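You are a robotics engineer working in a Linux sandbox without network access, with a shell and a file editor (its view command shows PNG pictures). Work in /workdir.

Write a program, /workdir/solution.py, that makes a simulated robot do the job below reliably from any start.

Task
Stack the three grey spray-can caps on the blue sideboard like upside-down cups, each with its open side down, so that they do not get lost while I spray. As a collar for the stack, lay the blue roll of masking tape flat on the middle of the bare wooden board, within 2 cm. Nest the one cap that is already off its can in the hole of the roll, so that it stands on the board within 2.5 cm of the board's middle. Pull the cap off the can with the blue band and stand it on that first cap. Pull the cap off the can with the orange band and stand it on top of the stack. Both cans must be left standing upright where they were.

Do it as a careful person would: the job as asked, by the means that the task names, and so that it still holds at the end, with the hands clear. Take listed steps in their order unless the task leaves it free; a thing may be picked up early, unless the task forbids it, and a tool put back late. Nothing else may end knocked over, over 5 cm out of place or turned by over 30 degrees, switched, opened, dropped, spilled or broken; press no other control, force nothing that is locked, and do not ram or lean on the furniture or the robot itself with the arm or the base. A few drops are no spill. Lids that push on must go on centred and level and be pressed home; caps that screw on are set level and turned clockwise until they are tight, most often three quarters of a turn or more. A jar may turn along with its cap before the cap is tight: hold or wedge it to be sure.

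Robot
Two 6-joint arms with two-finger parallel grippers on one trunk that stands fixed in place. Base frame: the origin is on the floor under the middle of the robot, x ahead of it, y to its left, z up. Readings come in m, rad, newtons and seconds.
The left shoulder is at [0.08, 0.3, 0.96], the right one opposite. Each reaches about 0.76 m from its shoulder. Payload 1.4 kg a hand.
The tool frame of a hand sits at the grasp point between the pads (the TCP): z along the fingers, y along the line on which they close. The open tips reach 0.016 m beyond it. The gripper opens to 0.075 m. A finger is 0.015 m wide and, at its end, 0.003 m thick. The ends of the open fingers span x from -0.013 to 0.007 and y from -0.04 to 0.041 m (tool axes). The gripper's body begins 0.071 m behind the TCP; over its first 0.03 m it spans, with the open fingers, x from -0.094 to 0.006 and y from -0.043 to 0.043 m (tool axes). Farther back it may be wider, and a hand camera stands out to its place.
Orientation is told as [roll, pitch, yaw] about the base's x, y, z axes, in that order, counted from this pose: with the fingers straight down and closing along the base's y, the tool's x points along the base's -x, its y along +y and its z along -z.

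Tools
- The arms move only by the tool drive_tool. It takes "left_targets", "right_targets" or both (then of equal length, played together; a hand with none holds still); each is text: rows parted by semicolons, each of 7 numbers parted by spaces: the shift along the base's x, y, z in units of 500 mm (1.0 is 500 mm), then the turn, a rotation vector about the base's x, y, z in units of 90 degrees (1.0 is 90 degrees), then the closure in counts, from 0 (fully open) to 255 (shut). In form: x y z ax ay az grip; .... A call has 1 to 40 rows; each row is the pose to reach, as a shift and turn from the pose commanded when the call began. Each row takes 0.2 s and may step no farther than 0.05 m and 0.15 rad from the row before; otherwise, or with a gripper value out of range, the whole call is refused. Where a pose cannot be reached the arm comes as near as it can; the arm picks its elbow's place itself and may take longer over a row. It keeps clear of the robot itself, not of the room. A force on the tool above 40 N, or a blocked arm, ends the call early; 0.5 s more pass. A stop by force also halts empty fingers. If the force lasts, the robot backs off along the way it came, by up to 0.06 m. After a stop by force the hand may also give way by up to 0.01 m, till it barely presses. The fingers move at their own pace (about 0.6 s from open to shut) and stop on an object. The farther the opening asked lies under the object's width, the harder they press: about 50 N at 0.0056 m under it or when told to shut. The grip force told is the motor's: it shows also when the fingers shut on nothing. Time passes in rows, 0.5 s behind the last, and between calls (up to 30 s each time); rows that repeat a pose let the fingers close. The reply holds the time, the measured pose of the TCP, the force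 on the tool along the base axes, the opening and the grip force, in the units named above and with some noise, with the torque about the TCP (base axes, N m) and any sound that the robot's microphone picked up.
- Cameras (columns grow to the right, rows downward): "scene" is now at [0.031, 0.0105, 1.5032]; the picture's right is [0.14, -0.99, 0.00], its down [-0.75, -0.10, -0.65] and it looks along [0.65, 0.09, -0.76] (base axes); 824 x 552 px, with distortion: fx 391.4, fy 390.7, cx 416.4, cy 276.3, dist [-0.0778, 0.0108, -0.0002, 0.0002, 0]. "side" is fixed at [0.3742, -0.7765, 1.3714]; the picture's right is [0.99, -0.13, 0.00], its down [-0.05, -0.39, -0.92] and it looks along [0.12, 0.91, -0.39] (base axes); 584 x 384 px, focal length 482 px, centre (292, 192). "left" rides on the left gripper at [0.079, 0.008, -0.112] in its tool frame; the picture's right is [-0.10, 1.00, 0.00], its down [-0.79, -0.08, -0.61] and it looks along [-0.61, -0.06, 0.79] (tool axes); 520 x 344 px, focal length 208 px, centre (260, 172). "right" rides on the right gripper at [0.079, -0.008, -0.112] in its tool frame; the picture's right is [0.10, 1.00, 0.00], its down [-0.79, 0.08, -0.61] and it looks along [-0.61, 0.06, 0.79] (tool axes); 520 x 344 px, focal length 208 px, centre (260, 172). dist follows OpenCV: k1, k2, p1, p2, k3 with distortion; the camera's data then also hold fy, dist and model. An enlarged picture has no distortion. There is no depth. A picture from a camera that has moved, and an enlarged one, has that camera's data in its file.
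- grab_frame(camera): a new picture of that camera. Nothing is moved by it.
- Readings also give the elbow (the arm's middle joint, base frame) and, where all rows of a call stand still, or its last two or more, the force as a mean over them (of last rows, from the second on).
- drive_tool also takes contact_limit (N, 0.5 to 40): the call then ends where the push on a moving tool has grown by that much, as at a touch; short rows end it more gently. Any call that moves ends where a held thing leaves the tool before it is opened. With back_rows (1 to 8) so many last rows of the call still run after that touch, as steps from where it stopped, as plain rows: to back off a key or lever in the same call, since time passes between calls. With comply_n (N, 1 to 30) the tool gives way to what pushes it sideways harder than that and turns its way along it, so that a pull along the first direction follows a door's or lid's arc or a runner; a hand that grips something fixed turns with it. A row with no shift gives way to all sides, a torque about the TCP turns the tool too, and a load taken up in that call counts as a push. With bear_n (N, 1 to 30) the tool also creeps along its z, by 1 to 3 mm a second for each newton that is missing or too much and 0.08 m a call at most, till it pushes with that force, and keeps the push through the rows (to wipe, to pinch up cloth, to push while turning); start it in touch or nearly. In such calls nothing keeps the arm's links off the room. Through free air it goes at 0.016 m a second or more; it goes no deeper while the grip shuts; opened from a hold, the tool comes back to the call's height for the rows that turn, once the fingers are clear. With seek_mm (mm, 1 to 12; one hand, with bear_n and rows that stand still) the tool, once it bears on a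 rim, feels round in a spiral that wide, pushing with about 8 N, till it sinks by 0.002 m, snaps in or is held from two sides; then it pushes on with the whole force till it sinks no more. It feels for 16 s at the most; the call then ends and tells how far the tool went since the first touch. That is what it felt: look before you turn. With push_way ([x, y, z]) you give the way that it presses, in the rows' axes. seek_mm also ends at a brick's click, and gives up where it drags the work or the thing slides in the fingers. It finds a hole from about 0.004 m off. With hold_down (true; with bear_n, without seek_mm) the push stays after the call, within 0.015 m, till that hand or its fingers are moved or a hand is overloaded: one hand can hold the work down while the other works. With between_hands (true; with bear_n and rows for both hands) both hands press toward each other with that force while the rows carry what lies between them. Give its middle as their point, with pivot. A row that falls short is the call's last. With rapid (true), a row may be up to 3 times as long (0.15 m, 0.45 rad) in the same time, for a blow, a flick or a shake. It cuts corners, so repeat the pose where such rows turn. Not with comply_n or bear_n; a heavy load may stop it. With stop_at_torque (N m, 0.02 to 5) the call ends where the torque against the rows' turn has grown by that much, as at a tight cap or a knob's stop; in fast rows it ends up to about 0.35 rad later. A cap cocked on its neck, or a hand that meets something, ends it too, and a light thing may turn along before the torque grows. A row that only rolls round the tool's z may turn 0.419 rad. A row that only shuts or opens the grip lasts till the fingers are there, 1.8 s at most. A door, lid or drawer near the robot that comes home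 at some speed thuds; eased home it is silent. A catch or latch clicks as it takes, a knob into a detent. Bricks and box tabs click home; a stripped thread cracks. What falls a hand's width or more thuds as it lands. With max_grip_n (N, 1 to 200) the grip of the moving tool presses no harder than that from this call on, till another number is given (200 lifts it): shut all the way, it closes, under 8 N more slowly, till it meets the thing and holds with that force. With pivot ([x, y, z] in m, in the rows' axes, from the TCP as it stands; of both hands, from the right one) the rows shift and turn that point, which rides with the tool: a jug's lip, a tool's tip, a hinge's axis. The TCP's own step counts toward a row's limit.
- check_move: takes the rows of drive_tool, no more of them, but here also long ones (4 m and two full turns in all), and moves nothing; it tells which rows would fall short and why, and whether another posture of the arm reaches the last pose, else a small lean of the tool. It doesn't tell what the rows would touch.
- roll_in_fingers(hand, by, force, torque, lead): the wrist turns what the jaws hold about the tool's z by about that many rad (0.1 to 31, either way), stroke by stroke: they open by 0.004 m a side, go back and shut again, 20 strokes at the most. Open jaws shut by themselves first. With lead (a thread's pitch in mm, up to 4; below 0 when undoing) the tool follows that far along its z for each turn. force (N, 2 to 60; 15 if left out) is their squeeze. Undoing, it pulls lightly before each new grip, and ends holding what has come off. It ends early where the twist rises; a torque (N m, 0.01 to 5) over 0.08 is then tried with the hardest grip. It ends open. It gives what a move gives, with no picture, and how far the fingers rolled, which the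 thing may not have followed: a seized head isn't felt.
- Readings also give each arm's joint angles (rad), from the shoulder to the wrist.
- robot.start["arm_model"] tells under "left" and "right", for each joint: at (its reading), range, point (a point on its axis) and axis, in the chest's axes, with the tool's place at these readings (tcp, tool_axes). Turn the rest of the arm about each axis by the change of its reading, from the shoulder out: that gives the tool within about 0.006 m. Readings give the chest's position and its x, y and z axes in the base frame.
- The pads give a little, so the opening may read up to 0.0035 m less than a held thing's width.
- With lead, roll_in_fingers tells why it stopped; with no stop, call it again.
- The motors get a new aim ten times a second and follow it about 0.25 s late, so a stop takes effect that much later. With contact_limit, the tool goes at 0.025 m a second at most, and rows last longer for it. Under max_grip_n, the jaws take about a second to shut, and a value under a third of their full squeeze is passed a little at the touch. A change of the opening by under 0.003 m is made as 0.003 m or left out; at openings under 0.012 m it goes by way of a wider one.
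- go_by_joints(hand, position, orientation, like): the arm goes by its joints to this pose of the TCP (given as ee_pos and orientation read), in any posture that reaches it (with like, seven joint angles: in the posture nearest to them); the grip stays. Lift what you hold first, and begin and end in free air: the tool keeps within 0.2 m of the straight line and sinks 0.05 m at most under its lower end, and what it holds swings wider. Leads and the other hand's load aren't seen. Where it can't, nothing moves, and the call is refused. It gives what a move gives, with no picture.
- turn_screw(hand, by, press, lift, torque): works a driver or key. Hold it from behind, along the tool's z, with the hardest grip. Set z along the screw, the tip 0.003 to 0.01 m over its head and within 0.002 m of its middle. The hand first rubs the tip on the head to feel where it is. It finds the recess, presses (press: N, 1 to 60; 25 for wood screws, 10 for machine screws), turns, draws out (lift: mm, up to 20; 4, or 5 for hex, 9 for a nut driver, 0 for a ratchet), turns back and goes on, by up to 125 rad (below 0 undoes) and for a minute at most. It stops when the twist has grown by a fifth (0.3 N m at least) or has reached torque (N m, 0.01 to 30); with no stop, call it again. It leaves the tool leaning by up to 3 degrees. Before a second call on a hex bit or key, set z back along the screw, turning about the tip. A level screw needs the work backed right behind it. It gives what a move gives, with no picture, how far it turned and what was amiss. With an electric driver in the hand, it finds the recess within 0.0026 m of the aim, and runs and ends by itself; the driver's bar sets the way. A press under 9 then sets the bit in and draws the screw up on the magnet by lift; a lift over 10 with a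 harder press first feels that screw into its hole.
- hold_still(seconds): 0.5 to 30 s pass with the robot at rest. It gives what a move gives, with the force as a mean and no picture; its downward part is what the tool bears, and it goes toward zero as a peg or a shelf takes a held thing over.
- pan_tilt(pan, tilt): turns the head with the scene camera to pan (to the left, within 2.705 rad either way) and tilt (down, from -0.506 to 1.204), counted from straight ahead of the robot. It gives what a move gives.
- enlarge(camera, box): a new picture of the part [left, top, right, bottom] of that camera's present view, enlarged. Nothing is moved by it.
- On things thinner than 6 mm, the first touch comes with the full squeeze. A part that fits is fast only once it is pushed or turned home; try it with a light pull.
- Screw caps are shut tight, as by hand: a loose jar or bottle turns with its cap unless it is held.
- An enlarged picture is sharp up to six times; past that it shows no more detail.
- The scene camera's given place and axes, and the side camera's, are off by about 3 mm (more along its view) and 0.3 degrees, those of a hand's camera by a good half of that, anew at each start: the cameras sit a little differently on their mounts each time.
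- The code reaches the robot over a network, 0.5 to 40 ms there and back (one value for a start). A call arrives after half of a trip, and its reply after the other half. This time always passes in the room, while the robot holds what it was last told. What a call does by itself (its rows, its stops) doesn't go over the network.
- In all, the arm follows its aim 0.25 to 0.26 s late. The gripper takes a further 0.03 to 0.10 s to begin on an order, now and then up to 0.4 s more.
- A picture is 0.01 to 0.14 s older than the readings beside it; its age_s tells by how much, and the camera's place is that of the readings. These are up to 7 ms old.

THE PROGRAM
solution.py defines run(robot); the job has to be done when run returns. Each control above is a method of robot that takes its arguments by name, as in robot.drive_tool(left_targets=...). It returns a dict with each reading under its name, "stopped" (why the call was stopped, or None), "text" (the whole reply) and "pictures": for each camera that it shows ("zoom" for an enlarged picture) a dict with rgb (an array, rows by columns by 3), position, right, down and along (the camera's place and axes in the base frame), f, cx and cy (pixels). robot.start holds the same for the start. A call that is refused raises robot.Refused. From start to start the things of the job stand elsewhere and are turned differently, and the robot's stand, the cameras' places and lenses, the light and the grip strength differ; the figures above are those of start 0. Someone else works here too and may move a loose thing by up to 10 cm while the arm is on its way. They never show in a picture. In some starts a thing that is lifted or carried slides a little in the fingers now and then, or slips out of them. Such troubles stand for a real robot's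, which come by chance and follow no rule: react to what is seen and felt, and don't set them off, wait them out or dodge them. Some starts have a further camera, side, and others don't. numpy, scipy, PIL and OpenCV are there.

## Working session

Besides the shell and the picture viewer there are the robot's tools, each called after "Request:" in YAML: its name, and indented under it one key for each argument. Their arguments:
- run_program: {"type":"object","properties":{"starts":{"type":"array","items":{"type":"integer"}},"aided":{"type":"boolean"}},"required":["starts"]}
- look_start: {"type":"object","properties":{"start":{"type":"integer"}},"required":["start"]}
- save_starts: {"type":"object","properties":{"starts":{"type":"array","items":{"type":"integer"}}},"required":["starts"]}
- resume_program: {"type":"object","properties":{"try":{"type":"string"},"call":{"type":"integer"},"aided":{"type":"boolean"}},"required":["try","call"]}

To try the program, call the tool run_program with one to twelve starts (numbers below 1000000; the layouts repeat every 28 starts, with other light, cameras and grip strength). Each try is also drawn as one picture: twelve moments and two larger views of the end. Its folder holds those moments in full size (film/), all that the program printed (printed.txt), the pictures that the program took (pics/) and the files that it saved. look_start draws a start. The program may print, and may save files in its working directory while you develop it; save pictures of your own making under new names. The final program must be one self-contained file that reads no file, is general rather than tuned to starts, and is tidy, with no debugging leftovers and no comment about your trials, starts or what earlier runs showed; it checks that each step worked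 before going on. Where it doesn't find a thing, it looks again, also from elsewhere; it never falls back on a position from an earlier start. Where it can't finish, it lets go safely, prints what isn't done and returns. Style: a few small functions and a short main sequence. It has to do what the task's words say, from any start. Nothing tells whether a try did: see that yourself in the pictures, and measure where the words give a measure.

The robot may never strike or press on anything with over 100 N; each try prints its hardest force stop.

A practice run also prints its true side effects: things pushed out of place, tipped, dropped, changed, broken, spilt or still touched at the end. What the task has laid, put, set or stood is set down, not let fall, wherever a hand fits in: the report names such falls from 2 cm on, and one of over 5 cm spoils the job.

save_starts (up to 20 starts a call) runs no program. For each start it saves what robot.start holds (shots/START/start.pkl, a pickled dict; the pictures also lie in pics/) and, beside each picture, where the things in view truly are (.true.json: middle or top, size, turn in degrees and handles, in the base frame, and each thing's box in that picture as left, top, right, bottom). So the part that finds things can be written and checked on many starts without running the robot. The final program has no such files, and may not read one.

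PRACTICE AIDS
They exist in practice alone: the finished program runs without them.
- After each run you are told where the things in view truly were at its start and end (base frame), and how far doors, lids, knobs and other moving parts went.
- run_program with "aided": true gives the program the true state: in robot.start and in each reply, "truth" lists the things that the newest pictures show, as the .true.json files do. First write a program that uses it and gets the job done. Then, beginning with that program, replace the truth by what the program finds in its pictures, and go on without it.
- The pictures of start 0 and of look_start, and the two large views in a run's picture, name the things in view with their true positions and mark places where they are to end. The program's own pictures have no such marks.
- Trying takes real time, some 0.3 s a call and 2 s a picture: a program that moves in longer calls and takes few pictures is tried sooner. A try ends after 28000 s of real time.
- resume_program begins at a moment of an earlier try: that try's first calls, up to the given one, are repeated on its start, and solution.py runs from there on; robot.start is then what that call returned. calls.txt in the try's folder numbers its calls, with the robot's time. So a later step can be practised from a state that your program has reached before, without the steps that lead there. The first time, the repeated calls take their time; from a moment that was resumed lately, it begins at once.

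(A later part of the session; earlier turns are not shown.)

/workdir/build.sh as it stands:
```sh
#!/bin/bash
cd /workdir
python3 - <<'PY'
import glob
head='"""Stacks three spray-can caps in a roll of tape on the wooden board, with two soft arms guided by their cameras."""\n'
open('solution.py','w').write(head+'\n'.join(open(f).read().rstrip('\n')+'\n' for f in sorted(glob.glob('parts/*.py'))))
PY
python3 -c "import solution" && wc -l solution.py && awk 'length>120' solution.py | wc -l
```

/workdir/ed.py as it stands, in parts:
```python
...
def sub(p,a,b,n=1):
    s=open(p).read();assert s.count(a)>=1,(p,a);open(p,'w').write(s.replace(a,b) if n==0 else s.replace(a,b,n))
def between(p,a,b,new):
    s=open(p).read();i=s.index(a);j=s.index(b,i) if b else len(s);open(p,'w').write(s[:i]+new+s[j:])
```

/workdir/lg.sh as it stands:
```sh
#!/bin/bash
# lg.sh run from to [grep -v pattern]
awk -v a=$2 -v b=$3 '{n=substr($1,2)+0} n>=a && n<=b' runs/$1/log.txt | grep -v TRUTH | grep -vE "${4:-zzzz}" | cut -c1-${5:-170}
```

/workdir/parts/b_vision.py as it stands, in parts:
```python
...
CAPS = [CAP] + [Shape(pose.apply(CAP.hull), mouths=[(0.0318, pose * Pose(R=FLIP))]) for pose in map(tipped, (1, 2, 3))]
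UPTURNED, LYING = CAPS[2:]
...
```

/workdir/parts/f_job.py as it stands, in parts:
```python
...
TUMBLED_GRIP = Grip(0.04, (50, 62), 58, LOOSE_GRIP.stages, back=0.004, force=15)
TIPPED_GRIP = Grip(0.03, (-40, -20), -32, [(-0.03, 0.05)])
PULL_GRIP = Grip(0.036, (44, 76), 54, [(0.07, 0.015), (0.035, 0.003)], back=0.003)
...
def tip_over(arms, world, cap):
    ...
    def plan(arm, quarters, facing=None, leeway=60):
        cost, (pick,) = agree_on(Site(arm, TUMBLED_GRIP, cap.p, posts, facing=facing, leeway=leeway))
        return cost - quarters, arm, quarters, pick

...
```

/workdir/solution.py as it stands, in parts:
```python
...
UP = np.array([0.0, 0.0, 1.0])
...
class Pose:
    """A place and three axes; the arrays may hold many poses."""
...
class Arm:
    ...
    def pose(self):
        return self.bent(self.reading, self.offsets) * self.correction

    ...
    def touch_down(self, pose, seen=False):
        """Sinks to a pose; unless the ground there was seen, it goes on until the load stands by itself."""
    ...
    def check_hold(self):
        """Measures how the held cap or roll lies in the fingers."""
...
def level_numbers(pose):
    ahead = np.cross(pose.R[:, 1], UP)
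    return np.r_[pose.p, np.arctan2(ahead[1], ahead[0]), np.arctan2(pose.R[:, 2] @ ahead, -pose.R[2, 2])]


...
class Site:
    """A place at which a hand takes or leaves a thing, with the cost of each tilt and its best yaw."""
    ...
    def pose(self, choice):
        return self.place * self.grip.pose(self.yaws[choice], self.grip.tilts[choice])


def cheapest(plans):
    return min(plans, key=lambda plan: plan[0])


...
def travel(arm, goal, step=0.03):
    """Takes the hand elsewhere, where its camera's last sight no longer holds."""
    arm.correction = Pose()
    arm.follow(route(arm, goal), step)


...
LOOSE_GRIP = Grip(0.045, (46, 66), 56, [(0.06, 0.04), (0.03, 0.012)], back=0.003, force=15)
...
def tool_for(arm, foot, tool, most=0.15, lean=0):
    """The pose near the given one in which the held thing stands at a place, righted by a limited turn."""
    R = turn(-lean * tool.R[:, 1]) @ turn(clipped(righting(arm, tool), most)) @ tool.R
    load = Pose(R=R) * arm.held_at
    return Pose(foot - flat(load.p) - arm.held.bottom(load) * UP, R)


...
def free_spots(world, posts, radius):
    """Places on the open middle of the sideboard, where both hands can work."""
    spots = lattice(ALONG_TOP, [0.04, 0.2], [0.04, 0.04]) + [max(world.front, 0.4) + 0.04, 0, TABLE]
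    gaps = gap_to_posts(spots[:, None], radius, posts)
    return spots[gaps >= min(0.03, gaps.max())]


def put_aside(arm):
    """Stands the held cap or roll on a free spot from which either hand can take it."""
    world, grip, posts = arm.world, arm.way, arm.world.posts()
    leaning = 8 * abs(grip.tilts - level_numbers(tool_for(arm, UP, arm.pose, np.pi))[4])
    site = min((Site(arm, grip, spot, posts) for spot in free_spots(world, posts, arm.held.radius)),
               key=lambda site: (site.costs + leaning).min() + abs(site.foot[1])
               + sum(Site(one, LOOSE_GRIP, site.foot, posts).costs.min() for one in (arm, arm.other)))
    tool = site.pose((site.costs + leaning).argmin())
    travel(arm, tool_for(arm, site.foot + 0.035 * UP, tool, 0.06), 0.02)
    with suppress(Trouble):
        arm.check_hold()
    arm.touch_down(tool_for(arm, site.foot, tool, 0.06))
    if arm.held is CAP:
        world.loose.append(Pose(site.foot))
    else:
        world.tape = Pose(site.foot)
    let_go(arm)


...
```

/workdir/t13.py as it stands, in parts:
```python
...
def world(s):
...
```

```bash
cd /workdir; ./lg.sh 060_start6 556 725 'fit |settle' 220 | head -90
```

```text
#556 782s SURVEY board [0.6921 0.0312] tape [0.6856 0.0283 0.818 ] stack [array([0.6861, 0.0332, 0.818 ]), array([0.6861, 0.0332, 0.8692])] loose [(array([0.4967, 0.1114, 0.8   ]), 2, 0)] {'orange': (array([ 0.5043, -0.1
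#556 782s Tip 2 [0.497 0.111 0.8  ] 0
#556 782s > tip_over
#556 782s > shut_on right
#556 782s   route r [0.5   0.048 0.88 ] [93. 60.] n 35 cost 0.0 0.0 0.0 cpu 1.8
#558 823s   corr r [-1. -6. -0.] [-0.  -0.7  0. ]
#573 834s     T ('spray ', [0.492, -0.184, 0.889], 0) ('lid', [0.493, 0.109, 0.826], 180, 27.0)
#578 837s     T ('lid', [0.492, 0.109, 0.826], 180, 27.0)
#578 837s   grip r (0.0, 15) -> 0.0623 7.1
#580 838s     T ('lid', [0.488, 0.107, 0.841], 178, 27.0)
#581 839s     T ('lid', [0.493, 0.111, 0.859], 180, 27.0)
#582 839s > put_aside right
#582 839s   route r [0.428 0.03  0.875] [-61. -23.] n 42 cost 9.9 9.9 2.0 cpu 2.5
#583 855s     T ('lid', [0.321, -0.032, 0.906], 130, -74.0)
#584 861s     T ('lid', [0.426, 0.042, 0.876], 100, -145.0)
#586 862s     T ('lid', [0.427, 0.043, 0.874], 100, -145.0)
#587 863s     T ('lid', [0.428, 0.041, 0.872], 100, -146.0)
#588 863s     T ('lid', [0.429, 0.043, 0.871], 100, -146.0)
#589 864s     T ('lid', [0.427, 0.042, 0.867], 100, -146.0)
#590 865s     T ('lid', [0.426, 0.041, 0.863], 100, -145.0)
#591 866s     T ('lid', [0.429, 0.043, 0.86], 100, -145.0)
#592 866s     T ('lid', [0.426, 0.041, 0.856], 100, -145.0)
#593 867s     T ('lid', [0.43, 0.043, 0.854], 100, -145.0)
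#594 868s     T ('lid', [0.428, 0.042, 0.85], 100, -145.0)
#595 869s     T ('lid', [0.427, 0.041, 0.846], 100, -145.0)
#596 869s     T ('lid', [0.426, 0.04, 0.842], 100, -145.0)
#597 870s     T ('lid', [0.43, 0.043, 0.837], 100, -145.0)
#598 871s     T ('lid', [0.43, 0.042, 0.836], 100, -145.0)
#600 872s     T ('lid', [0.43, 0.041, 0.835], 97, -146.0)
#603 875s     T ('lid', [0.43, 0.04, 0.835], 97, -147.0)
#603 875s   down r calls 18 miss [ 0.6 -0.3 -6.7] lead [ -4.  -4. -11.] F [5.5, 1.8, 1.3]
#603 875s > let_go right
#604 876s     T ('lid', [0.43, 0.037, 0.832], 90, -152.0)
#604 876s   grip r (0.075,) -> 0.0749 0.0
#605 878s     T ('lid', [0.43, 0.036, 0.832], 90, -152.0)
#605 878s > park left
#605 878s > park right
#605 878s   route r [ 0.3  -0.42  1.08] [-27.  60.] n 31 cost 21.6 21.6 0.0 cpu 1.9
#614 888s SURVEY board [0.6921 0.0312] tape [0.6856 0.0284 0.818 ] stack [array([0.6861, 0.0332, 0.818 ]), array([0.6861, 0.0332, 0.8692])] loose [(array([0.4306, 0.0381, 0.8   ]), 3, -62)] {'orange': (array([ 0.4954, -0
#614 888s Tip 3 [0.431 0.038 0.8  ] -62
#614 888s > tip_over
#614 888s > shut_on right
#614 888s   route r [ 0.46  -0.019  0.88 ] [118.  50.] n 42 cost 0.0 3.6 3.6 cpu 1.8
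#617 912s   corr r [-2. -8. -3.] [-0.2 -0.1  0.3]
#628 922s     T ('lid', [0.429, 0.036, 0.832], 90, -152.0)
#628 922s   grip r (0.0, 15) -> 0.0602 13.6
#630 923s     T ('lid', [0.427, 0.036, 0.862], 90, -152.0)
#631 923s > put_aside right
#631 923s   route r [0.424 0.078 0.872] [-66. -31.] n 42 cost 0.1 0.4 0.4 cpu 2.3
#632 938s     T ('lid', [0.326, 0.01, 0.872], 127, 135.0)
#633 946s     T ('lid', [0.424, 0.086, 0.87], 171, 58.0)
#635 946s     T ('lid', [0.427, 0.085, 0.87], 171, 57.0)
#636 947s     T ('lid', [0.421, 0.082, 0.863], 171, 57.0)
#637 948s     T ('lid', [0.426, 0.084, 0.863], 172, 57.0)
#638 949s     T ('lid', [0.426, 0.083, 0.86], 172, 57.0)
#639 950s     T ('lid', [0.425, 0.083, 0.859], 171, 57.0)
#640 950s     T ('lid', [0.426, 0.083, 0.858], 171, 57.0)
#641 951s     T ('lid', [0.426, 0.083, 0.854], 171, 57.0)
#642 952s     T ('lid', [0.425, 0.082, 0.847], 171, 57.0)
#643 953s     T ('lid', [0.425, 0.082, 0.846], 171, 57.0)
#644 954s     T ('lid', [0.427, 0.083, 0.842], 171, 57.0)
#645 954s     T ('lid', [0.426, 0.082, 0.838], 171, 57.0)
#646 955s     T ('lid', [0.426, 0.082, 0.833], 171, 57.0)
#647 956s     T ('lid', [0.426, 0.082, 0.831], 171, 57.0)
#648 957s     T ('lid', [0.426, 0.082, 0.83], 172, 57.0)
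#650 958s     T ('lid', [0.426, 0.082, 0.83], 172, 58.0)
#651 959s   down r calls 17 miss [-0.8  0.4 -6.2] lead [ -1.  -1. -10.] F [-4.2, -1.9, 1.8]
#651 959s > let_go right
#652 960s     T ('lid', [0.428, 0.08, 0.826], 180, 60.0)
#652 960s   grip r (0.075,) -> 0.0746 0.1
#653 963s     T ('lid', [0.426, 0.079, 0.826], 180, 60.0)
#653 963s > park left
#653 963s > park right
#653 963s   route r [ 0.3  -0.42  1.08] [-27.  60.] n 40 cost 3.0 3.0 0.0 cpu 1.8
#663 974s SURVEY board [0.6921 0.0312] tape [0.6856 0.0284 0.818 ] stack [array([0.6861, 0.0332, 0.818 ]), array([0.6861, 0.0332, 0.8692])] loose [(array([0.4291, 0.0817, 0.8   ]), 2, 0)] {'orange': (array([ 0.5043, -0.1
#663 974s Tip 2 [0.429 0.082 0.8  ] 0
#663 974s > tip_over
#663 974s > shut_on right
#663 974s   route r [0.385 0.036 0.88 ] [46. 58.] n 26 cost 0.0 0.0 0.0 cpu 1.9
#665 1004s   corr r [-0. -4.  3.] [ 0.7  1.  -1.1]
#683 1018s   grip r (0.0, 15) -> 0.0598 11.1
#685 1019s     T ('lid', [0.423, 0.077, 0.847], 179, 60.0)
#686 1020s     T ('lid', [0.425, 0.08, 0.857], 179, 60.0)
#687 1020s > put_aside right
#687 1020s   route r [0.427 0.032 0.875] [-61. -23.] n 31 cost 0.4 1.4 1.4 cpu 2.2
#688 1035s     T ('lid', [0.305, -0.009, 0.866], 119, -21.0)
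#689 1038s     T ('lid', [0.425, 0.044, 0.876], 99, -2.0)
#691 1038s     T ('lid', [0.425, 0.045, 0.875], 98, -2.0)
#692 1039s     T ('lid', [0.426, 0.045, 0.871], 98, -2.0)
#693 1040s     T ('lid', [0.425, 0.045, 0.868], 98, -2.0)
```

```bash
cd /workdir; ./lg.sh 060_start3 284 392 'zzz' 220 | tail -75
```

```text
#332 423s   fit CAN_BODY scene [ 0.5031 -0.2084  0.7986] d [ 3.1 -3.4 -1.4] tilt 0.0 q 0.88
#332 423s   fit CAP scene [ 0.5005 -0.2077  0.9453] d [-1.5  0.2 -2.1] tilt 0.0 q 0.92
#333 423s   fit CAN_BODY scene [0.436  0.1253 0.7997] d [ 1.   0.3 -0.3] tilt 0.0 q 0.82
#333 423s   fit CAP scene [0.4336 0.1237 0.9473] d [-2.2 -1.6 -0.1] tilt 0.0 q 0.31
#334 423s   fit CAP scene [ 0.4044 -0.0813  0.8   ] d [-0.6  3.7  0. ] tilt 0.0 q 0.31
#334 423s   fit TIP3 scene [ 0.3925 -0.0873  0.7999] d [-12.5  -2.3  -0.1] tilt 0.0 q 0.33
#334 423s   fit TIP3 scene [ 0.3908 -0.0871  0.8003] d [-14.2  -2.1   0.3] tilt 0.0 q 0.43
#334 423s   fit TIP3 scene [ 0.3998 -0.0862  0.8001] d [-5.2 -1.2  0.1] tilt 0.0 q 0.36
#334 423s   fit TIP3 scene [ 0.4045 -0.0846  0.8002] d [-0.5  0.4  0.2] tilt 0.0 q 0.21
#334 423s   fit TIP3 scene [ 0.4047 -0.0863  0.8001] d [-0.3 -1.3  0.1] tilt 0.0 q 0.11
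#334 423s   fit TIP3 scene [ 0.393  -0.0949  0.8001] d [-12.   -9.9   0.1] tilt 0.0 q 0.16
#334 423s   fit TIP3 scene [ 0.3922 -0.0774  0.8   ] d [-12.8   7.6  -0. ] tilt 0.0 q 0.25
#334 423s   fit TIP3 scene [ 0.3973 -0.0854  0.7995] d [-7.7 -0.4 -0.5] tilt 0.0 q 0.96
#334 423s   fit TIP3 scene [ 0.3973 -0.0854  0.7995] d [-7.7 -0.4 -0.5] tilt 0.0 q 0.96
#334 423s   fit TIP3 scene [ 0.3991 -0.086   0.7997] d [-5.9 -1.  -0.3] tilt 0.0 q 0.24
#334 423s   fit TIP3 scene [ 0.3979 -0.0878  0.8001] d [-7.1 -2.8  0.1] tilt 0.0 q 0.22
#334 423s   fit TIP3 scene [ 0.3954 -0.0895  0.8001] d [-9.6 -4.5  0.1] tilt 0.0 q 0.21
#334 423s   fit TIP3 scene [ 0.4037 -0.0866  0.7999] d [-1.3 -1.6 -0.1] tilt 0.0 q 0.26
#334 423s   fit TIP3 scene [ 0.4041 -0.0839  0.8003] d [-0.9  1.1  0.3] tilt 0.0 q 0.34
#334 423s   fit TIP3 scene [ 0.3996 -0.082   0.7999] d [-5.4  3.  -0.1] tilt 0.0 q 0.31
#334 423s   fit TIP3 scene [ 0.4001 -0.0777  0.7998] d [-4.9  7.3 -0.2] tilt 0.0 q 0.18
#334 423s   fit TIP3 scene [ 0.4018 -0.0843  0.7999] d [-3.2  0.7 -0.1] tilt 0.0 q 0.09
#334 423s   fit TIP3 scene [ 0.3927 -0.0885  0.7999] d [-12.3  -3.5  -0.1] tilt 0.0 q 0.15
#334 423s   fit TIP3 scene [ 0.3925 -0.0898  0.8001] d [-12.5  -4.8   0.1] tilt 0.0 q 0.33
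#334 423s   fit TIP3 scene [ 0.3968 -0.0841  0.7995] d [-8.2  0.9 -0.5] tilt 0.0 q 0.77
#334 423s   fit TIP3 scene [ 0.3944 -0.0849  0.7996] d [-10.6   0.1  -0.4] tilt 0.0 q 0.51
#334 423s   fit TIP3 scene [ 0.3998 -0.0787  0.7998] d [-5.2  6.3 -0.2] tilt 0.0 q 0.27
#334 423s   fit TIP3 scene [ 0.3956 -0.0921  0.8   ] d [-9.4 -7.1 -0. ] tilt 0.0 q 0.19
#334 423s   fit TIP3 scene [ 0.3936 -0.0785  0.7998] d [-11.4   6.5  -0.2] tilt 0.0 q 0.23
#334 423s SURVEY board [0.6356 0.0297] tape [0.6316 0.032  0.818 ] stack [array([0.6307, 0.0332, 0.818 ])] loose [(array([ 0.397 , -0.0854,  0.8   ]), 3, 111)] {'orange': (array([ 0.4987, -0.2069]), True), 'blue': (array
#334 423s Tip 3 [ 0.397 -0.085  0.8  ] 111
#334 423s > tip_over
#334 423s > shut_on left
#334 423s   route l [ 0.374 -0.025  0.88 ] [-69.  58.] n 31 cost 0.0 0.3 0.3 cpu 1.3
#336 442s   fit TIP1 hand [ 0.4025 -0.0857  0.7998] d [ 5.5 -0.3 -0.2] tilt 0.6 q 0.85
#336 442s   corr l [ 2. -5. -2.] [-0.  -0.6  0. ]
#344 449s     T ('lid', [0.407, -0.084, 0.832], 90, 21.0)
#344 449s   settle l [ 0.385 -0.054  0.852] yt [-69.  58.] calls 8 miss [-0.9 -0.5 -0.6] lead [ 3. -4. 10.] slack 97
#345 449s   fit TIP1 hand [ 0.3986 -0.084   0.8028] d [1.6 1.4 2.8] tilt 0.6 q 0.82
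#356 457s   settle l [ 0.385 -0.054  0.852] yt [-69.  58.] calls 11 miss [-0.6 -0.4  1. ] lead [ 1. -2.  5.] slack 99
#357 457s   fit TIP1 hand [ 0.3959 -0.0852  0.8005] d [-1.2  0.1  0.5] tilt 0.2 q 0.82
#363 462s   settle l [ 0.396 -0.082  0.84 ] yt [-69.  58.] calls 6 miss [ 0.1 -0.9  0.3] lead [ 1. -3.  3.] slack 111
#364 462s   fit TIP1 hand [ 0.3979 -0.0854  0.8011] d [ 0.9 -0.   1.1] tilt 0.2 q 0.68
#365 463s     T ('lid', [0.406, -0.085, 0.832], 90, 22.0)
#365 463s   grip l (0.0, 15) -> 0.0614 8.3
#366 463s   fit held hand [ 0.3965 -0.0862  0.7997] d [-0.6 -0.8 -0.3] tilt 0.0 q 0.87
#367 465s     T ('lid', [0.406, -0.085, 0.861], 90, 20.0)
#368 465s     T ('lid', [0.407, -0.085, 0.867], 90, 20.0)
#369 465s     T ('lid', [0.407, -0.086, 0.867], 90, 20.0)
#369 465s   fit held hand [ 0.3962 -0.0864  0.8349] d [ 0.4 -0.2 -0.1] tilt 0.0 q 0.79
#369 465s > put_aside left
#369 465s   route l [ 0.44  -0.073  0.864] [ 65. -31.] n 34 cost 0.0 1.6 1.6 cpu 1.6
#370 478s     T ('lid', [0.297, -0.062, 0.844], 148, 27.0)
#371 482s     T ('lid', [0.435, -0.078, 0.85], 176, 79.0)
#372 482s   fit held hand [ 0.4359 -0.0794  0.8368] d [-0.3  0.2 -1.8] tilt 0.0 q 0.92
#373 483s     T ('lid', [0.436, -0.077, 0.845], 177, 79.0)
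#374 483s     T ('lid', [0.44, -0.079, 0.845], 176, 79.0)
#375 484s     T ('lid', [0.439, -0.079, 0.841], 177, 79.0)
#376 485s     T ('lid', [0.438, -0.078, 0.838], 177, 79.0)
#377 486s     T ('lid', [0.435, -0.076, 0.833], 177, 79.0)
#378 486s     T ('lid', [0.437, -0.077, 0.832], 177, 79.0)
#379 487s     T ('lid', [0.438, -0.078, 0.83], 177, 79.0)
#380 488s     T ('lid', [0.438, -0.078, 0.827], 177, 79.0)
#382 489s     T ('lid', [0.437, -0.078, 0.827], 178, 79.0)
#385 491s   down l calls 13 miss [-0.1 -1.3 13. ] lead [ -3.   6. -18.] F [8.5, -4.1, 3.9]
#385 491s > let_go left
#386 492s     T ('lid', [0.438, -0.078, 0.826], 180, 79.0)
#386 492s   grip l (0.075,) -> 0.0746 0.1
#387 495s     T ('lid', [0.434, -0.076, 0.826], 180, 79.0)
#387 495s > park left
#387 495s   route l [0.3  0.42 1.08] [27. 60.] n 46 cost 2.2 2.9 0.0 cpu 2.3
#388 506s     T ('lid', [0.377, 0.201, 0.04], 138, 92.0)
#388 506s SOUND heard: thud
#389 508s > park right
#392 509s   fit BOARD scene [0.6399 0.0299 0.7952] d [ 4.3  0.2 -4.8] tilt 0.0 q 0.89
```

```bash
cd /workdir; for d in runs/0{2,3,4,5}*; do if ! grep -q "Thrown\|Tossed" $d/log.txt $d/printed.txt 2>/dev/null; then m=$(grep -h "left the tool\|lost what\|does not see what it holds\|has slid\|has turned" $d/printed.txt 2>/dev/null | cut -c1-80 | sort | uniq -c | tr '\n' ';'); [ -n "$m" ] && echo "$d $m"; fi; done; ls runs | wc -l
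```

```text
runs/024_start5       1 #128 STOP stopped in row 7 (right hand): the held thing left the tool; the comma;      1 #128 TROUBLE stopped in row 7 (right hand): the held thing left the tool; the co;
runs/025_start9       1 #63 STOP stopped in row 3 (right hand): the held thing left the tool; the comman;      1 #63 TROUBLE stopped in row 3 (right hand): the held thing left the tool; the com;
runs/029_start15       1 #354 STOP stopped in row 2 (right hand): the held thing left the tool; the comma;      1 #354 Setback: stopped in row 2 (right hand): the held thing left the tool; the c;      1 #397 Setback: the left hand does not see what it holds.;
runs/033_start15       1 #57 STOP stopped in row 5 (left hand): the held thing left the tool; the command;      1 #57 Setback: stopped in row 5 (left hand): the held thing left the tool; the com;      1 #576 Setback: the can has slid in the fingers.;      1 #85 STOP stopped in row 8 (left hand): the held thing left the tool; the command;      1 #85 Setback: stopped in row 8 (left hand): the held thing left the tool; the com;
runs/033_start5       1 #569 Setback: the can has slid in the fingers.;
runs/036_start143       1 #199 Setback: the can has slid in the fingers.;
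runs/037_start200       1 Setback: the can has slid in the fingers.;
runs/037_start214       1 Setback: stopped in row 2 (left hand): the held thing left the tool; the command;      1 Setback: stopped in row 6 (left hand): the held thing left the tool; the command;
runs/038_start200       1 #405 Setback: the thing has turned in the left hand.;
runs/041_start214       1 #67 STOP stopped in row 3 (left hand): the held thing left the tool; the command;      1 #67 Setback: stopped in row 3 (left hand): the held thing left the tool; the com;
runs/041_start229       1 #233 STOP stopped in row 24 (left hand): the held thing left the tool; the comma;      1 #233 Setback: stopped in row 24 (left hand): the held thing left the tool; the c;      1 #313 STOP stopped in row 6 (left hand): the held thing left the tool; the comman;      1 #313 Setback: stopped in row 6 (left hand): the held thing left the tool; the co;
runs/042_start316       1 Setback: stopped in row 2 (left hand): the held thing left the tool; the command;
runs/042_start322       1 Setback: stopped in row 33 (left hand): the held thing left the tool; the comman;
runs/042_start332       1 Setback: stopped in row 30 (right hand): the held thing left the tool; the comma;
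runs/043_start402       1 Setback: stopped in row 2 (right hand): the held thing left the tool; the comman;      1 Setback: stopped in row 3 (right hand): the held thing left the tool; the comman;
runs/044_start402       1 #80 Setback: the can has slid in the fingers.;
runs/051_start570       1 Setback: stopped in row 8 (right hand): the held thing left the tool; the comman;      1 Setback: the can has slid in the fingers.;
runs/051_start579       1 Setback: the thing has turned in the right hand.;
188
```

```bash
cd /workdir; for s in 6 7 12 13 19; do echo == $s; grep -n "Thrown" runs/060_start$s/log.txt | head -2; grep -A14 "Thrown at the can" runs/060_start$s/log.txt | grep "  T " | head -4 | cut -c1-200; done; head -c 1500 runs/051_start579/calls.txt; echo; cat runs/051_start579/printed.txt | head
```

```text
== 6
289:#209 266s Thrown at the can right [ 0.431 -0.009  1.057]
780:#486 665s Thrown at the can left [ 0.515 -0.006  1.067]
#210 266s     T ('lid', [0.436, -0.016, 0.973], 31, 49.0)
#214 272s     T ('spray ', [0.43, 0.008, 0.891], 3) ('lid', [0.435, -0.017, 0.973], 31, 50.0)
#216 274s     T ('lid', [0.435, -0.017, 0.973], 31, 49.0)
#217 274s     T ('lid', [0.435, -0.016, 0.973], 31, 49.0)
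== 7
289:#209 266s Thrown at the can right [ 0.414 -0.003  1.068]
#210 267s     T ('lid', [0.393, -0.025, 0.972], 32, -135.0)
#215 273s     T ('lid', [0.392, -0.024, 0.972], 32, -135.0)
#216 274s     T ('spray ', [0.399, -0.002, 0.89], 0)
#217 275s     T ('lid', [0.393, -0.024, 0.972], 32, -135.0)
== 12
161:#114 159s Thrown on the way right [ 0.491 -0.198  0.894]
381:#297 380s Thrown at the can right [ 0.455 -0.012  1.063]
#298 380s     T ('lid', [0.441, 0.001, 0.978], 18)
#299 382s     T ('lid', [0.441, 0.001, 0.977], 17)
#300 383s     T ('lid', [0.442, 0.0, 0.977], 16)
#301 386s     T ('lid', [0.442, 0.0, 0.977], 15)
== 13
152:#112 150s Thrown on the way right [ 0.511 -0.059  0.909]
194:#153 198s Thrown on the way right [ 0.557 -0.049  0.901]
#456 593s     T ('spray ', [0.447, -0.01, 0.891], 3) ('lid', [0.462, -0.034, 0.974], 40, -19.0)
#459 598s     T ('lid', [0.461, -0.034, 0.974], 40, -19.0)
#464 602s     T ('lid', [0.461, -0.034, 0.974], 39, -19.0)
#466 604s     T ('spray ', [0.451, -0.007, 0.889], 0) ('lid', [0.467, -0.027, 0.973], 38, -24.0)
== 19
288:#222 276s Thrown at the can right [0.511 0.002 1.07 ]
#223 276s     T ('lid', [0.486, -0.011, 0.976], 13)
#224 278s     T ('lid', [0.487, -0.011, 0.976], 13)
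#230 285s     T ('spray ', [0.497, 0.002, 0.889], 0) ('lid', [0.492, -0.02, 0.972], 31, 94.0)
#231 288s     T ('spray ', [0.497, 0.004, 0.889], 0) ('lid', [0.494, -0.018, 0.971], 32, 96.0)
1 3.6 s drive_tool
2 3.6 s grab_frame
3 4.1 s grab_frame
4 5.3 s pan_tilt
5 5.3 s grab_frame
6 6.9 s enlarge
7 9.2 s enlarge
8 9.5 s enlarge
9 10.5 s enlarge
10 11.1 s enlarge
11 11.8 s enlarge
12 18.6 s drive_tool
13 18.6 s grab_frame
14 23.9 s drive_tool
15 23.9 s grab_frame
16 29.9 s drive_tool
17 29.9 s grab_frame
18 34.8 s drive_tool
19 34.8 s grab_frame
20 42.3 s drive_tool
21 50.6 s drive_tool
22 50.6 s grab_frame
23 55.7 s drive_tool
24 55.7 s grab_frame
25 61.9 s drive_tool
26 61.9 s grab_frame
27 66.9 s drive_tool
28 66.9 s grab_frame
29 75.8 s drive_tool
30 76.8 s pan_tilt
31 76.8 s grab_frame
32 78.2 s enlarge
33 80.3 s enlarge
34 80.7 s enlarge
35 81.7 s enlarge
36 82.4 s enlarge
37 83.1 s enlarge
38 84.4 s pan_tilt
39 84.4 s grab_frame
40 85.8 s enlarge
41 87.4 s enlarge
42 87.6 s enlarge
43 88.7 s enlarge
44 89.2 s enlarge
45 89.8 s enlarge
46 98.2 s drive_tool
47 98.2 s grab_frame
48 99.8 s drive_tool
49 100.5 s drive_tool
50 101.2 s drive_tool
51 102.0 s drive_tool
52 102.0 s grab_frame
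53 103.3 s drive_tool
54 104.0 s drive_tool
55 104.7 s drive_tool
56 105.5 s drive_tool
57 106.2 s drive_tool
58 106.9 s drive_tool
59 107.6 s drive_tool
60 108.3 s drive_tool
61 109.0 s drive_tool
62 109.0 s grab_frame
63 110.9 s drive_tool
64 110.9 s grab_frame
65 112.1 s drive_tool
66 112.8 s drive_tool
67 112.8 s grab_frame
68 117.2 s drive_tool
69 117.2 s grab_frame
70 117.3 s grab_frame
71 118.7 s drive_tool
72 119.4 s drive_tool
73 119.4 s grab_frame
74 119.5 s grab_fra
Setback: the thing has turned in the right hand.
Setback: not all caps were found.
Setback: the left hand does not see the thing where it was.
Setback: the left hand does not see the thing where it was.
Setback: not all caps were found.
Setback: the left hand does not see the thing where it was.
Setback: the left hand does not see the thing where it was.
Setback: not all caps were found.
Setback: the left hand does not see the thing where it was.
The job is not done: a loose cap is not stacked.
```

```bash
cd /workdir; grep -l "plan_pull\|put_aside\|free_spots" t*.py; cat t38.py | head -60; cat t43.py | head -60; cat dev2.py | head -60; ls shots | tr '\n' ' '
```

```text
t17.py
t19.py
t20.py
t21.py
from t35 import *
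d='runs/043_start402'
z=sorted(glob.glob(d+'/pics/*.png'),key=lambda f:int(f.split('/')[-1].split('_')[0]));r=Fake();w=World(r)
for i,f in enumerate(z):
    if 'scene' not in f or '/000_' in f: continue
    r.scene=pic(f);r.zooms=[]
    for h in z[i+1:]:
        if 'zoom' not in h:break
        r.zooms.append(pic(h))
    w.survey();print(f[-13:],len(w.stack),len(w.loose),w.lost)
import pickle,numpy as np,cv2,time
from dev2 import *
globals().update(load('a_geo','b_vision','c_survey'))
S=pickle.load(open('/tmp/att.pkl','rb'));F=pickle.load(open('/tmp/attfit.pkl','rb'))
for s,f in zip(S,F):
    if s['label'][0]!='U': continue
    v=View(s['zoom']);cap=Pose(f[0][1])
    d,m,b=v.lightness(cap.apply(lathe([(r,CAP_H) for r in(0.008,0.016,0.023)])),[10,50,90])
    print(s['name'],'ratio %.2f spread %.2f'%(m/v.lightness(cap.apply(front(CAP_R,[0.03,0.04]))),(b-d)/m))
R=pickle.load(open('/tmp/capfeat.pkl','rb'));print(len(R))
for r in R:
    m=np.median(r['top']);r['ratio']=m/np.median(r['side']);r['sp']=np.subtract(*np.percentile(r['top'],[90,10]))/m
for key,rev in(('ratio',0),('sp',1)):
    for r in sorted(R,key=lambda r:r[key],reverse=bool(rev))[:14]: print(key,r['run'],r['pic'],r['kind'],'ratio %.2f spread %.2f'%(r['ratio'],r['sp']))
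import pickle,sys,time
import numpy as np
np.set_printoptions(precision=4,suppress=True,linewidth=200)
def load(*names):
    g={}
    for n in names: exec(compile(open(f'/workdir/parts/{n}.py').read(),n,'exec'),g)
    return g
def overlay(g,view,items,sc=1.5):
    import cv2
    im=cv2.resize(view.rgb[:,:,::-1].copy(),None,fx=sc,fy=sc,interpolation=cv2.INTER_CUBIC)
    for shape,pose,col in items:
        pts,n=g['outline'](view,shape,pose,5)
        if not len(pts): continue
        for u in view.project(pose.apply(pts)): cv2.circle(im,(int((u[0]*sc-.5)*16),int((u[1]*sc-.5)*16)),14,col,-1,cv2.LINE_AA,4)
    return im
0 1 10 11 12 13 14 15 16 17 18 19 2 20 21 22 23 24 25 26 27 28 29 3 30 31 32 33 34 35 36 37 38 39 4 5 6 7 8 9 
```

```bash
cd /workdir; cat t21.py; echo ------; cat t19.py; echo -----; cat t35.py; echo ----; cat ed.py; echo ----; cat stub_toss.py; echo ----; cat stub_tip.py
```

```text
from t13 import *
import time
for s in map(int,sys.argv[1:]) if sys.argv[1:] else range(28):
    w,arms=world(s);w.tape=Pose(w.board.p+BOARD_H*UP);w.stack=[w.tape];w.loose=[];out='%2d'%s
    for name in ('blue','orange'):
        can=w.cans[name]
        t=time.time();P=[plan_pull(a,can,can) for a in arms];c,holder,spot,pick,hold,back,pull,put=cheapest(P);puller=holder.other
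        posts=w.posts(without=[can])
        out+=' | %s (%4.1f %4.1f) r%.2f spot %s y%d pull y%d t%d c%.1f %s %.0fs'%(holder.name[0],P[0][0],min(P[1][0],99),norm(flat(can.p-shoulder_axis(holder.side))),spot[:2].round(2),np.degrees(level_numbers(hold)[3]),*np.degrees(level_numbers(pull)[3:]),pose_cost(puller,pull,posts,holder.balls(hold)[:2]),'D s%d'%(puller.balls(put)[2]*1e3) if put else '-',time.time()-t)
        w.capped[name]=False;w.stack.append(w.stack[-1]+CAP_H*UP)
    print(out,flush=True)
------
import re,glob,ast,collections
rows=collections.defaultdict(list)
for f in sorted(glob.glob('runs/02[45]_*/log.txt')):
    L=open(f).read().split('\n');lv=0
    for i,l in enumerate(L):
        if '> let_go' in l and any('> stack_cap' in m for m in L[max(0,i-150):i][::-1][:next((k for k,m in enumerate(L[max(0,i-150):i][::-1]) if '> let_go' in m or 'TROUBLE' in m or 'put_aside' in m),150)]): lv+=1
        if 'fit TAPE scene' in l and float(l.split()[-1])>.55:
            n=L[i+1].split()[0];q=[(round(float(re.search(r'\[ ?(\S+) +(\S+) +([\d.]+) *\]',m).group(3)),2),float(m.split()[-1])) for m in L[i+1:i+4] if m.split()[0]==n and 'CAP scene' in m]
            rows[lv].append((f.split('/')[1][4:].replace('start',''),[x[1] for x in q]))
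for lv in rows: print(lv,' '.join('%s:%s'%(a,'/'.join('%d'%(100*x) for x in q)) for a,q in rows[lv]))
-----
import json,cv2,numpy as np,sys,glob,pickle
from dev2 import *
from multiprocessing import Pool
cv2.setNumThreads(1)
g=load('a_geo','b_vision','c_survey','d_arm','e_plan','f_job');globals().update(g)
def pic(f):
    p=json.load(open(f[:-3]+'json'));p['rgb']=cv2.imread(f)[:,:,::-1].copy();return {'pictures':{'x':p}}
class Fake:
    def pan_tilt(s,**k):pass
    def grab_frame(s,**k):return s.scene
    def enlarge(s,camera,box):
        v=View(s.scene);c=(np.array(box[:2])+box[2:])/2
        def off(z):
            z=z['pictures']['x'];ax=np.array([z['right'],z['down'],z['along']]);h,w=z['rgb'].shape[:2]
            return norm(v.project(z['position']+np.array([(w/2-z['cx'])/z['f'],(h/2-z['cy'])/z['f'],1])@ax)-c)
        return min(s.zooms,key=off)
def job(d):
    z=sorted(glob.glob(d+'/pics/*.png'),key=lambda f:int(f.split('/')[-1].split('_')[0]));r=Fake();w=World(r);out=[]
    for i,f in enumerate(z):
        if 'scene' not in f or '/000_' in f: continue
        r.scene=pic(f);r.zooms=[]
        for h in z[i+1:]:
            if 'zoom' not in h:break
            r.zooms.append(pic(h))
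        try:w.survey()
        except Trouble:continue
        if w.lost: continue
        for kind,c in [('loose',c) for c in w.loose]+[('top%d'%len(w.stack),c) for c in w.stack[-1:]]:
            v=w.close_up(CAP,c)
            px=v.project(c.apply(CAP.hull));a,b=px.min(0).astype(int)-8,px.max(0).astype(int)+8
            L=lambda pts:v.read(v.lab,v.project(c.apply(pts)))[:,0]
            out.append(dict(run=d[5:],pic=f.split('/')[-1][:3],kind=kind,crop=v.rgb[max(a[1],0):b[1],max(a[0],0):b[0]].copy(),
                top=L(np.vstack([ring(r_,CAP_H,24) for r_ in(0.008,0.016,0.023)])),side=L(front(CAP_R,[0.03,0.035,0.04])),
                line=L(np.array([[x,0,CAP_H] for x in np.linspace(-.03,.03,21)]))))
    return out
if __name__=='__main__':
    with Pool(2,maxtasksperchild=1) as p: R=sum(p.map(job,sorted(sum([glob.glob('runs/%s_*'%r) for r in sys.argv[1:]],[])),1),[])
    pickle.dump(R,open('/tmp/capfeat.pkl','wb'));print(len(R))
----
A,B,C,D,E,F=['/workdir/parts/'+n+'.py' for n in 'a_geo b_vision c_survey d_arm e_plan f_job'.split()];H='/workdir/harness.py'
def sub(p,a,b,n=1):
    s=open(p).read();assert s.count(a)>=1,(p,a);open(p,'w').write(s.replace(a,b) if n==0 else s.replace(a,b,n))
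def between(p,a,b,new):
    s=open(p).read();i=s.index(a);j=s.index(b,i) if b else len(s);open(p,'w').write(s[:i]+new+s[j:])
----
"""dev only: drops a cap in many ways and keeps pictures of how it lies"""
import sys; sys.path.insert(0,'/workdir')
import harness, numpy as np, pickle, time
def run(robot):
    g,robot=harness.build(robot);g['LOG'][0]=0
    say=g['say'];Trouble=g['Trouble'];Pose=g['Pose'];UP=g['UP'];CAPS=g['CAPS'];R=g['RR']
    rng=np.random.default_rng(int(time.time()))
    world=g['World'](robot)
    arms=left,right=g['Arm'](robot,world,'left'),g['Arm'](robot,world,'right')
    left.other,right.other=right,left
    g['unfold'](arms);world.survey();g['take_bearings'](arms,world)
    data=[]
    def loose_truth():
        t=R.truth;t=t['things'] if isinstance(t,dict) else t
        return [x for x in t if x['name']=='lid' and x['centre'][2]<0.87 and np.hypot(*(x['centre'][:2]-world.tape.p[:2]))>0.03]
    def toss(arm):
        posts=world.posts()
        for _ in range(200):
            p=np.array([rng.uniform(.44,.56),rng.uniform(-.2,.2),0.8])
            if g['gap_to_posts'](p[None]+0.02*UP,0.04,posts)<0.02: continue
            high=rng.random()<0.3
            tilt=np.radians(rng.uniform(35,75) if high else rng.uniform(-35,5));yaw=g['heading'](arm,p)+rng.uniform(-2,2)
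            tool=Pose(p+UP*(rng.uniform(.14,.24) if high else 0.062),g['tool_axes'](yaw,tilt))
            if g['pose_cost'](arm,tool,posts)<0.3: break
        g['travel'](arm,tool,0.025);arm.held=arm.way=None;arm.grip(0.075);robot.hold_still(seconds=1.5);arm.shift(0.06*UP)
        say('Tossed',high,tool.p.round(3),np.degrees([yaw,tilt]).round())
        world.loose[Pose(p)]=CAPS[3]
    def record():
        for a in range(3):
            world.attempt=a;world.glance();scene=R.last
            for x in loose_truth():
                world.close_up(g['CAP'],Pose([*x['centre'][:2],0.8]))
                data.append(dict(scene={'pictures':scene['pictures']},zoom={'pictures':R.last['pictures']},truth=x,all=scene['truth'],attempt=a))
        world.attempt=0;pickle.dump(data,open('toss.pkl','wb'))
        say('Now',[(x['centre'],x['tilt'],x['yaw']) for x in loose_truth()])
    for k in range(10):
        try:
            g['free_hands'](arms)
            if k: record()
            world.survey();T=loose_truth()
            if not T:
                if len(world.stack)<2: break
                cap=world.stack[-1];q=0;how=[(0,{})]
                posts=world.posts(without=world.stack+[world.tape]);grip=g['LOOSE_GRIP']
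            else:
                x=T[0];found=[(c,s) for c,s in world.loose.items()]
                say('Tells',[(c.p.round(3),CAPS.index(s),round(float(np.degrees(np.arctan2(c.R[1,0],c.R[0,0]))))) for c,s in found])
                cap=Pose([*x['centre'][:2],0.8]);world.loose={cap:CAPS[3]};posts=world.posts(without=[cap]);grip=g['TUMBLED_GRIP']
                how=[(0 if x['tilt']<45 else 2,{})] if abs(x['tilt']-90)>45 else [(3,dict(facing=np.radians(x['yaw']+s),leeway=0)) for s in(90,-90)]
            cost,(pick,),arm,q=g['cheapest']((*g['agree_on'](g['Site'](a,grip,cap.p,posts,**h)),a,q) for a in arms for q,h in how)
            say('Take',arm.name,q,round(float(cost),1))
            if cost>6:
                if len(world.stack)<2: break
                cap=world.stack[-1];posts=world.posts(without=world.stack+[world.tape]);grip=g['LOOSE_GRIP'];q=0
                cost,(pick,),arm=g['cheapest']((*g['agree_on'](g['Site'](a,grip,cap.p,posts)),a) for a in arms)
            cap.R=g['turn'](g['level_numbers'](pick)[3]*UP)
            g['take'](arm,CAPS[q],cap,grip,pick);toss(arm)
        except (Trouble,robot.Refused) as t:
            say('Setback',t)
    g['free_hands'](arms);record()
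----
import sys; sys.path.insert(0,'/workdir')
import harness, numpy as np
def run(robot):
    g,robot=harness.build(robot)
    say=g['say'];Trouble=g['Trouble']
    world=g['World'](robot)
    arms=left,right=g['Arm'](robot,world,'left'),g['Arm'](robot,world,'right')
    left.other,right.other=right,left
    g['unfold'](arms);world.survey();g['take_bearings'](arms,world)
    for k in range(6):
        try:
            g['free_hands'](arms);world.survey()
            if world.lost: raise world.lost
            cap=next(iter(world.loose))
            say('Tip',k,g['CAPS'].index(world.loose[cap]),cap.p.round(3),[t for t in harness.things(g['RR']) if t[0]=='lid' and t[1][2]<0.9])
            g['tip_over'](arms,world,cap)
            world.attempt=0
        except (Trouble,robot.Refused) as t:
            say('Setback',t);world.attempt+=1
    g['free_hands'](arms);world.survey()
```

```bash
cd /workdir; cat t13.py | head -40; python3 - <<'EOF'
from ed import *
between(F,'def put_aside(arm):','    travel(arm, tool_for(arm, site.foot + 0.035', '''def plan_aside(arm):
    """Cost, spot and tool pose for setting the held thing down where it can well be taken again."""
    def plan(spot, way):
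        site = Site(arm, grip, spot, posts, **way)
        costs = site.costs + leaning
        if arm.held is LYING:
            again = Site(arm.other, TUMBLED_GRIP, spot, posts, **way).costs.min()
        else:
            again = sum(Site(one, LOOSE_GRIP, spot, posts).costs.min() for one in (arm, arm.other))
        return costs.min() + again + abs(spot[1]), spot, site.pose(costs.argmin())

    grip, posts = arm.way, arm.world.posts()
    leaning = 8 * abs(grip.tilts - level_numbers(tool_for(arm, UP, arm.pose, np.pi))[4])
    across = [dict(facing=yaw, leeway=0) for yaw in arm.side * np.radians([30, 45, 60, 75, 90])]
    return cheapest(plan(spot, way) for spot in free_spots(arm.world, posts, arm.held.radius)
                    for way in (across if grip is TIPPED_GRIP else [{}]))


def put_aside(arm):
    """Sets the held cap or roll down on a free spot."""
    _, spot, tool = plan_aside(arm)
''')
sub(F,'''    travel(arm, tool_for(arm, site.foot + 0.035 * UP, tool, 0.06), 0.02)
    with suppress(Trouble):
        arm.check_hold()
    arm.touch_down(tool_for(arm, site.foot, tool, 0.06))
    if arm.held in CAPS:
        world.loose[Pose(site.foot)] = arm.held
    else:
        world.tape = Pose(site.foot)''','''    travel(arm, tool_for(arm, spot + 0.035 * UP, tool, 0.06), 0.02)
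    with suppress(Trouble):
        arm.check_hold()
    arm.touch_down(tool_for(arm, spot, tool, 0.06))
    if arm.held in CAPS:
        arm.world.loose[Pose(spot)] = arm.held
    else:
        arm.world.tape = Pose(spot)''')
sub(F,'[(-0.03, 0.05)])','[(-0.04, 0.1)])')
sub(F,'return cost - quarters, arm, quarters, pick','return cost - 1.5 * quarters, arm, quarters, pick')
EOF
./build.sh; cp good_051.py solution.py
```

```text
from dev2 import *
globals().update(load('a_geo','b_vision','c_survey','d_arm','e_plan','f_job'))
from t6 import lay
import lib_truth
class Rb: start=lib_truth.start(0)
def world(s):
    b,o,lid,tape,bd,cl,edge=lay(s);w=World(None);T=lib_truth.truth(s)
    yaw=np.radians([t['yaw'] for t in T if t['name']=='bare sample board'][0])
    w.board=Pose([*bd,.8],turn(yaw*UP));w.tape=Pose([*tape,.8]);w.loose=[Pose([*lid,.8])]
    w.cans={'blue':Pose([*b,.8]),'orange':Pose([*o,.8])};w.capped={'blue':True,'orange':True};w.clutter=[tuple(c) for c in cl]
    w.front=min(b[0],o[0],lid[0],tape[0])
    arms=Arm(Rb,w,'left'),Arm(Rb,w,'right');arms[0].other,arms[1].other=arms[::-1]
    for a in arms:a.reading=a.command=park_pose(a)
    return w,arms
def desc(arm,cost,tool,posts):
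    c,r,sl=arm.balls(tool);n=level_numbers(tool)
    return '%s c%4.1f y%3d t%2d s%3d g%3d f%3d'%(arm.name[0],min(cost,99),np.degrees(n[3]-heading(arm,tool.p)),np.degrees(n[4]).round(),sl*1e3,gap_to_posts(c,r,posts)*1e3,((c[:-16,2]-r[:-16]).min()-.8)*1e3)
if __name__=='__main__':
  a=world(0)[1][0];print(a.balls(level_pose(np.array([.65,-.071,.904,np.radians(-32),np.radians(59)])))[2])
  for s in range(28):
    w,arms=world(s);goal=w.board.p+BOARD_H*UP;posts=w.posts(without=[w.tape]);hi=posts[posts[:,3]>goal[2]];out='%2d'%s
    c,(pick,put),arm=min([(*agree_on(Site(a,g,w.tape.p,posts),Site(a,g,goal,hi)),a) for a in arms for g in TAPE_GRIPS],key=lambda p:p[0])
    out+=' '+desc(arm,c,put,hi);w.tape=Pose(goal);w.loose=[]
    for lv in range(3):
        c,(put,),arm=min([(*agree_on(stack_site(a,LOOSE_GRIP)),a) for a in arms],key=lambda p:p[0])
        out+=' | '+desc(arm,c,put,w.posts(without=w.stack+[w.tape]));w.stack.append(Pose(goal+lv*CAP_H*UP))
        if lv<2:w.capped[['blue','orange'][lv]]=False
    print(out)
1507 solution.py
0
```

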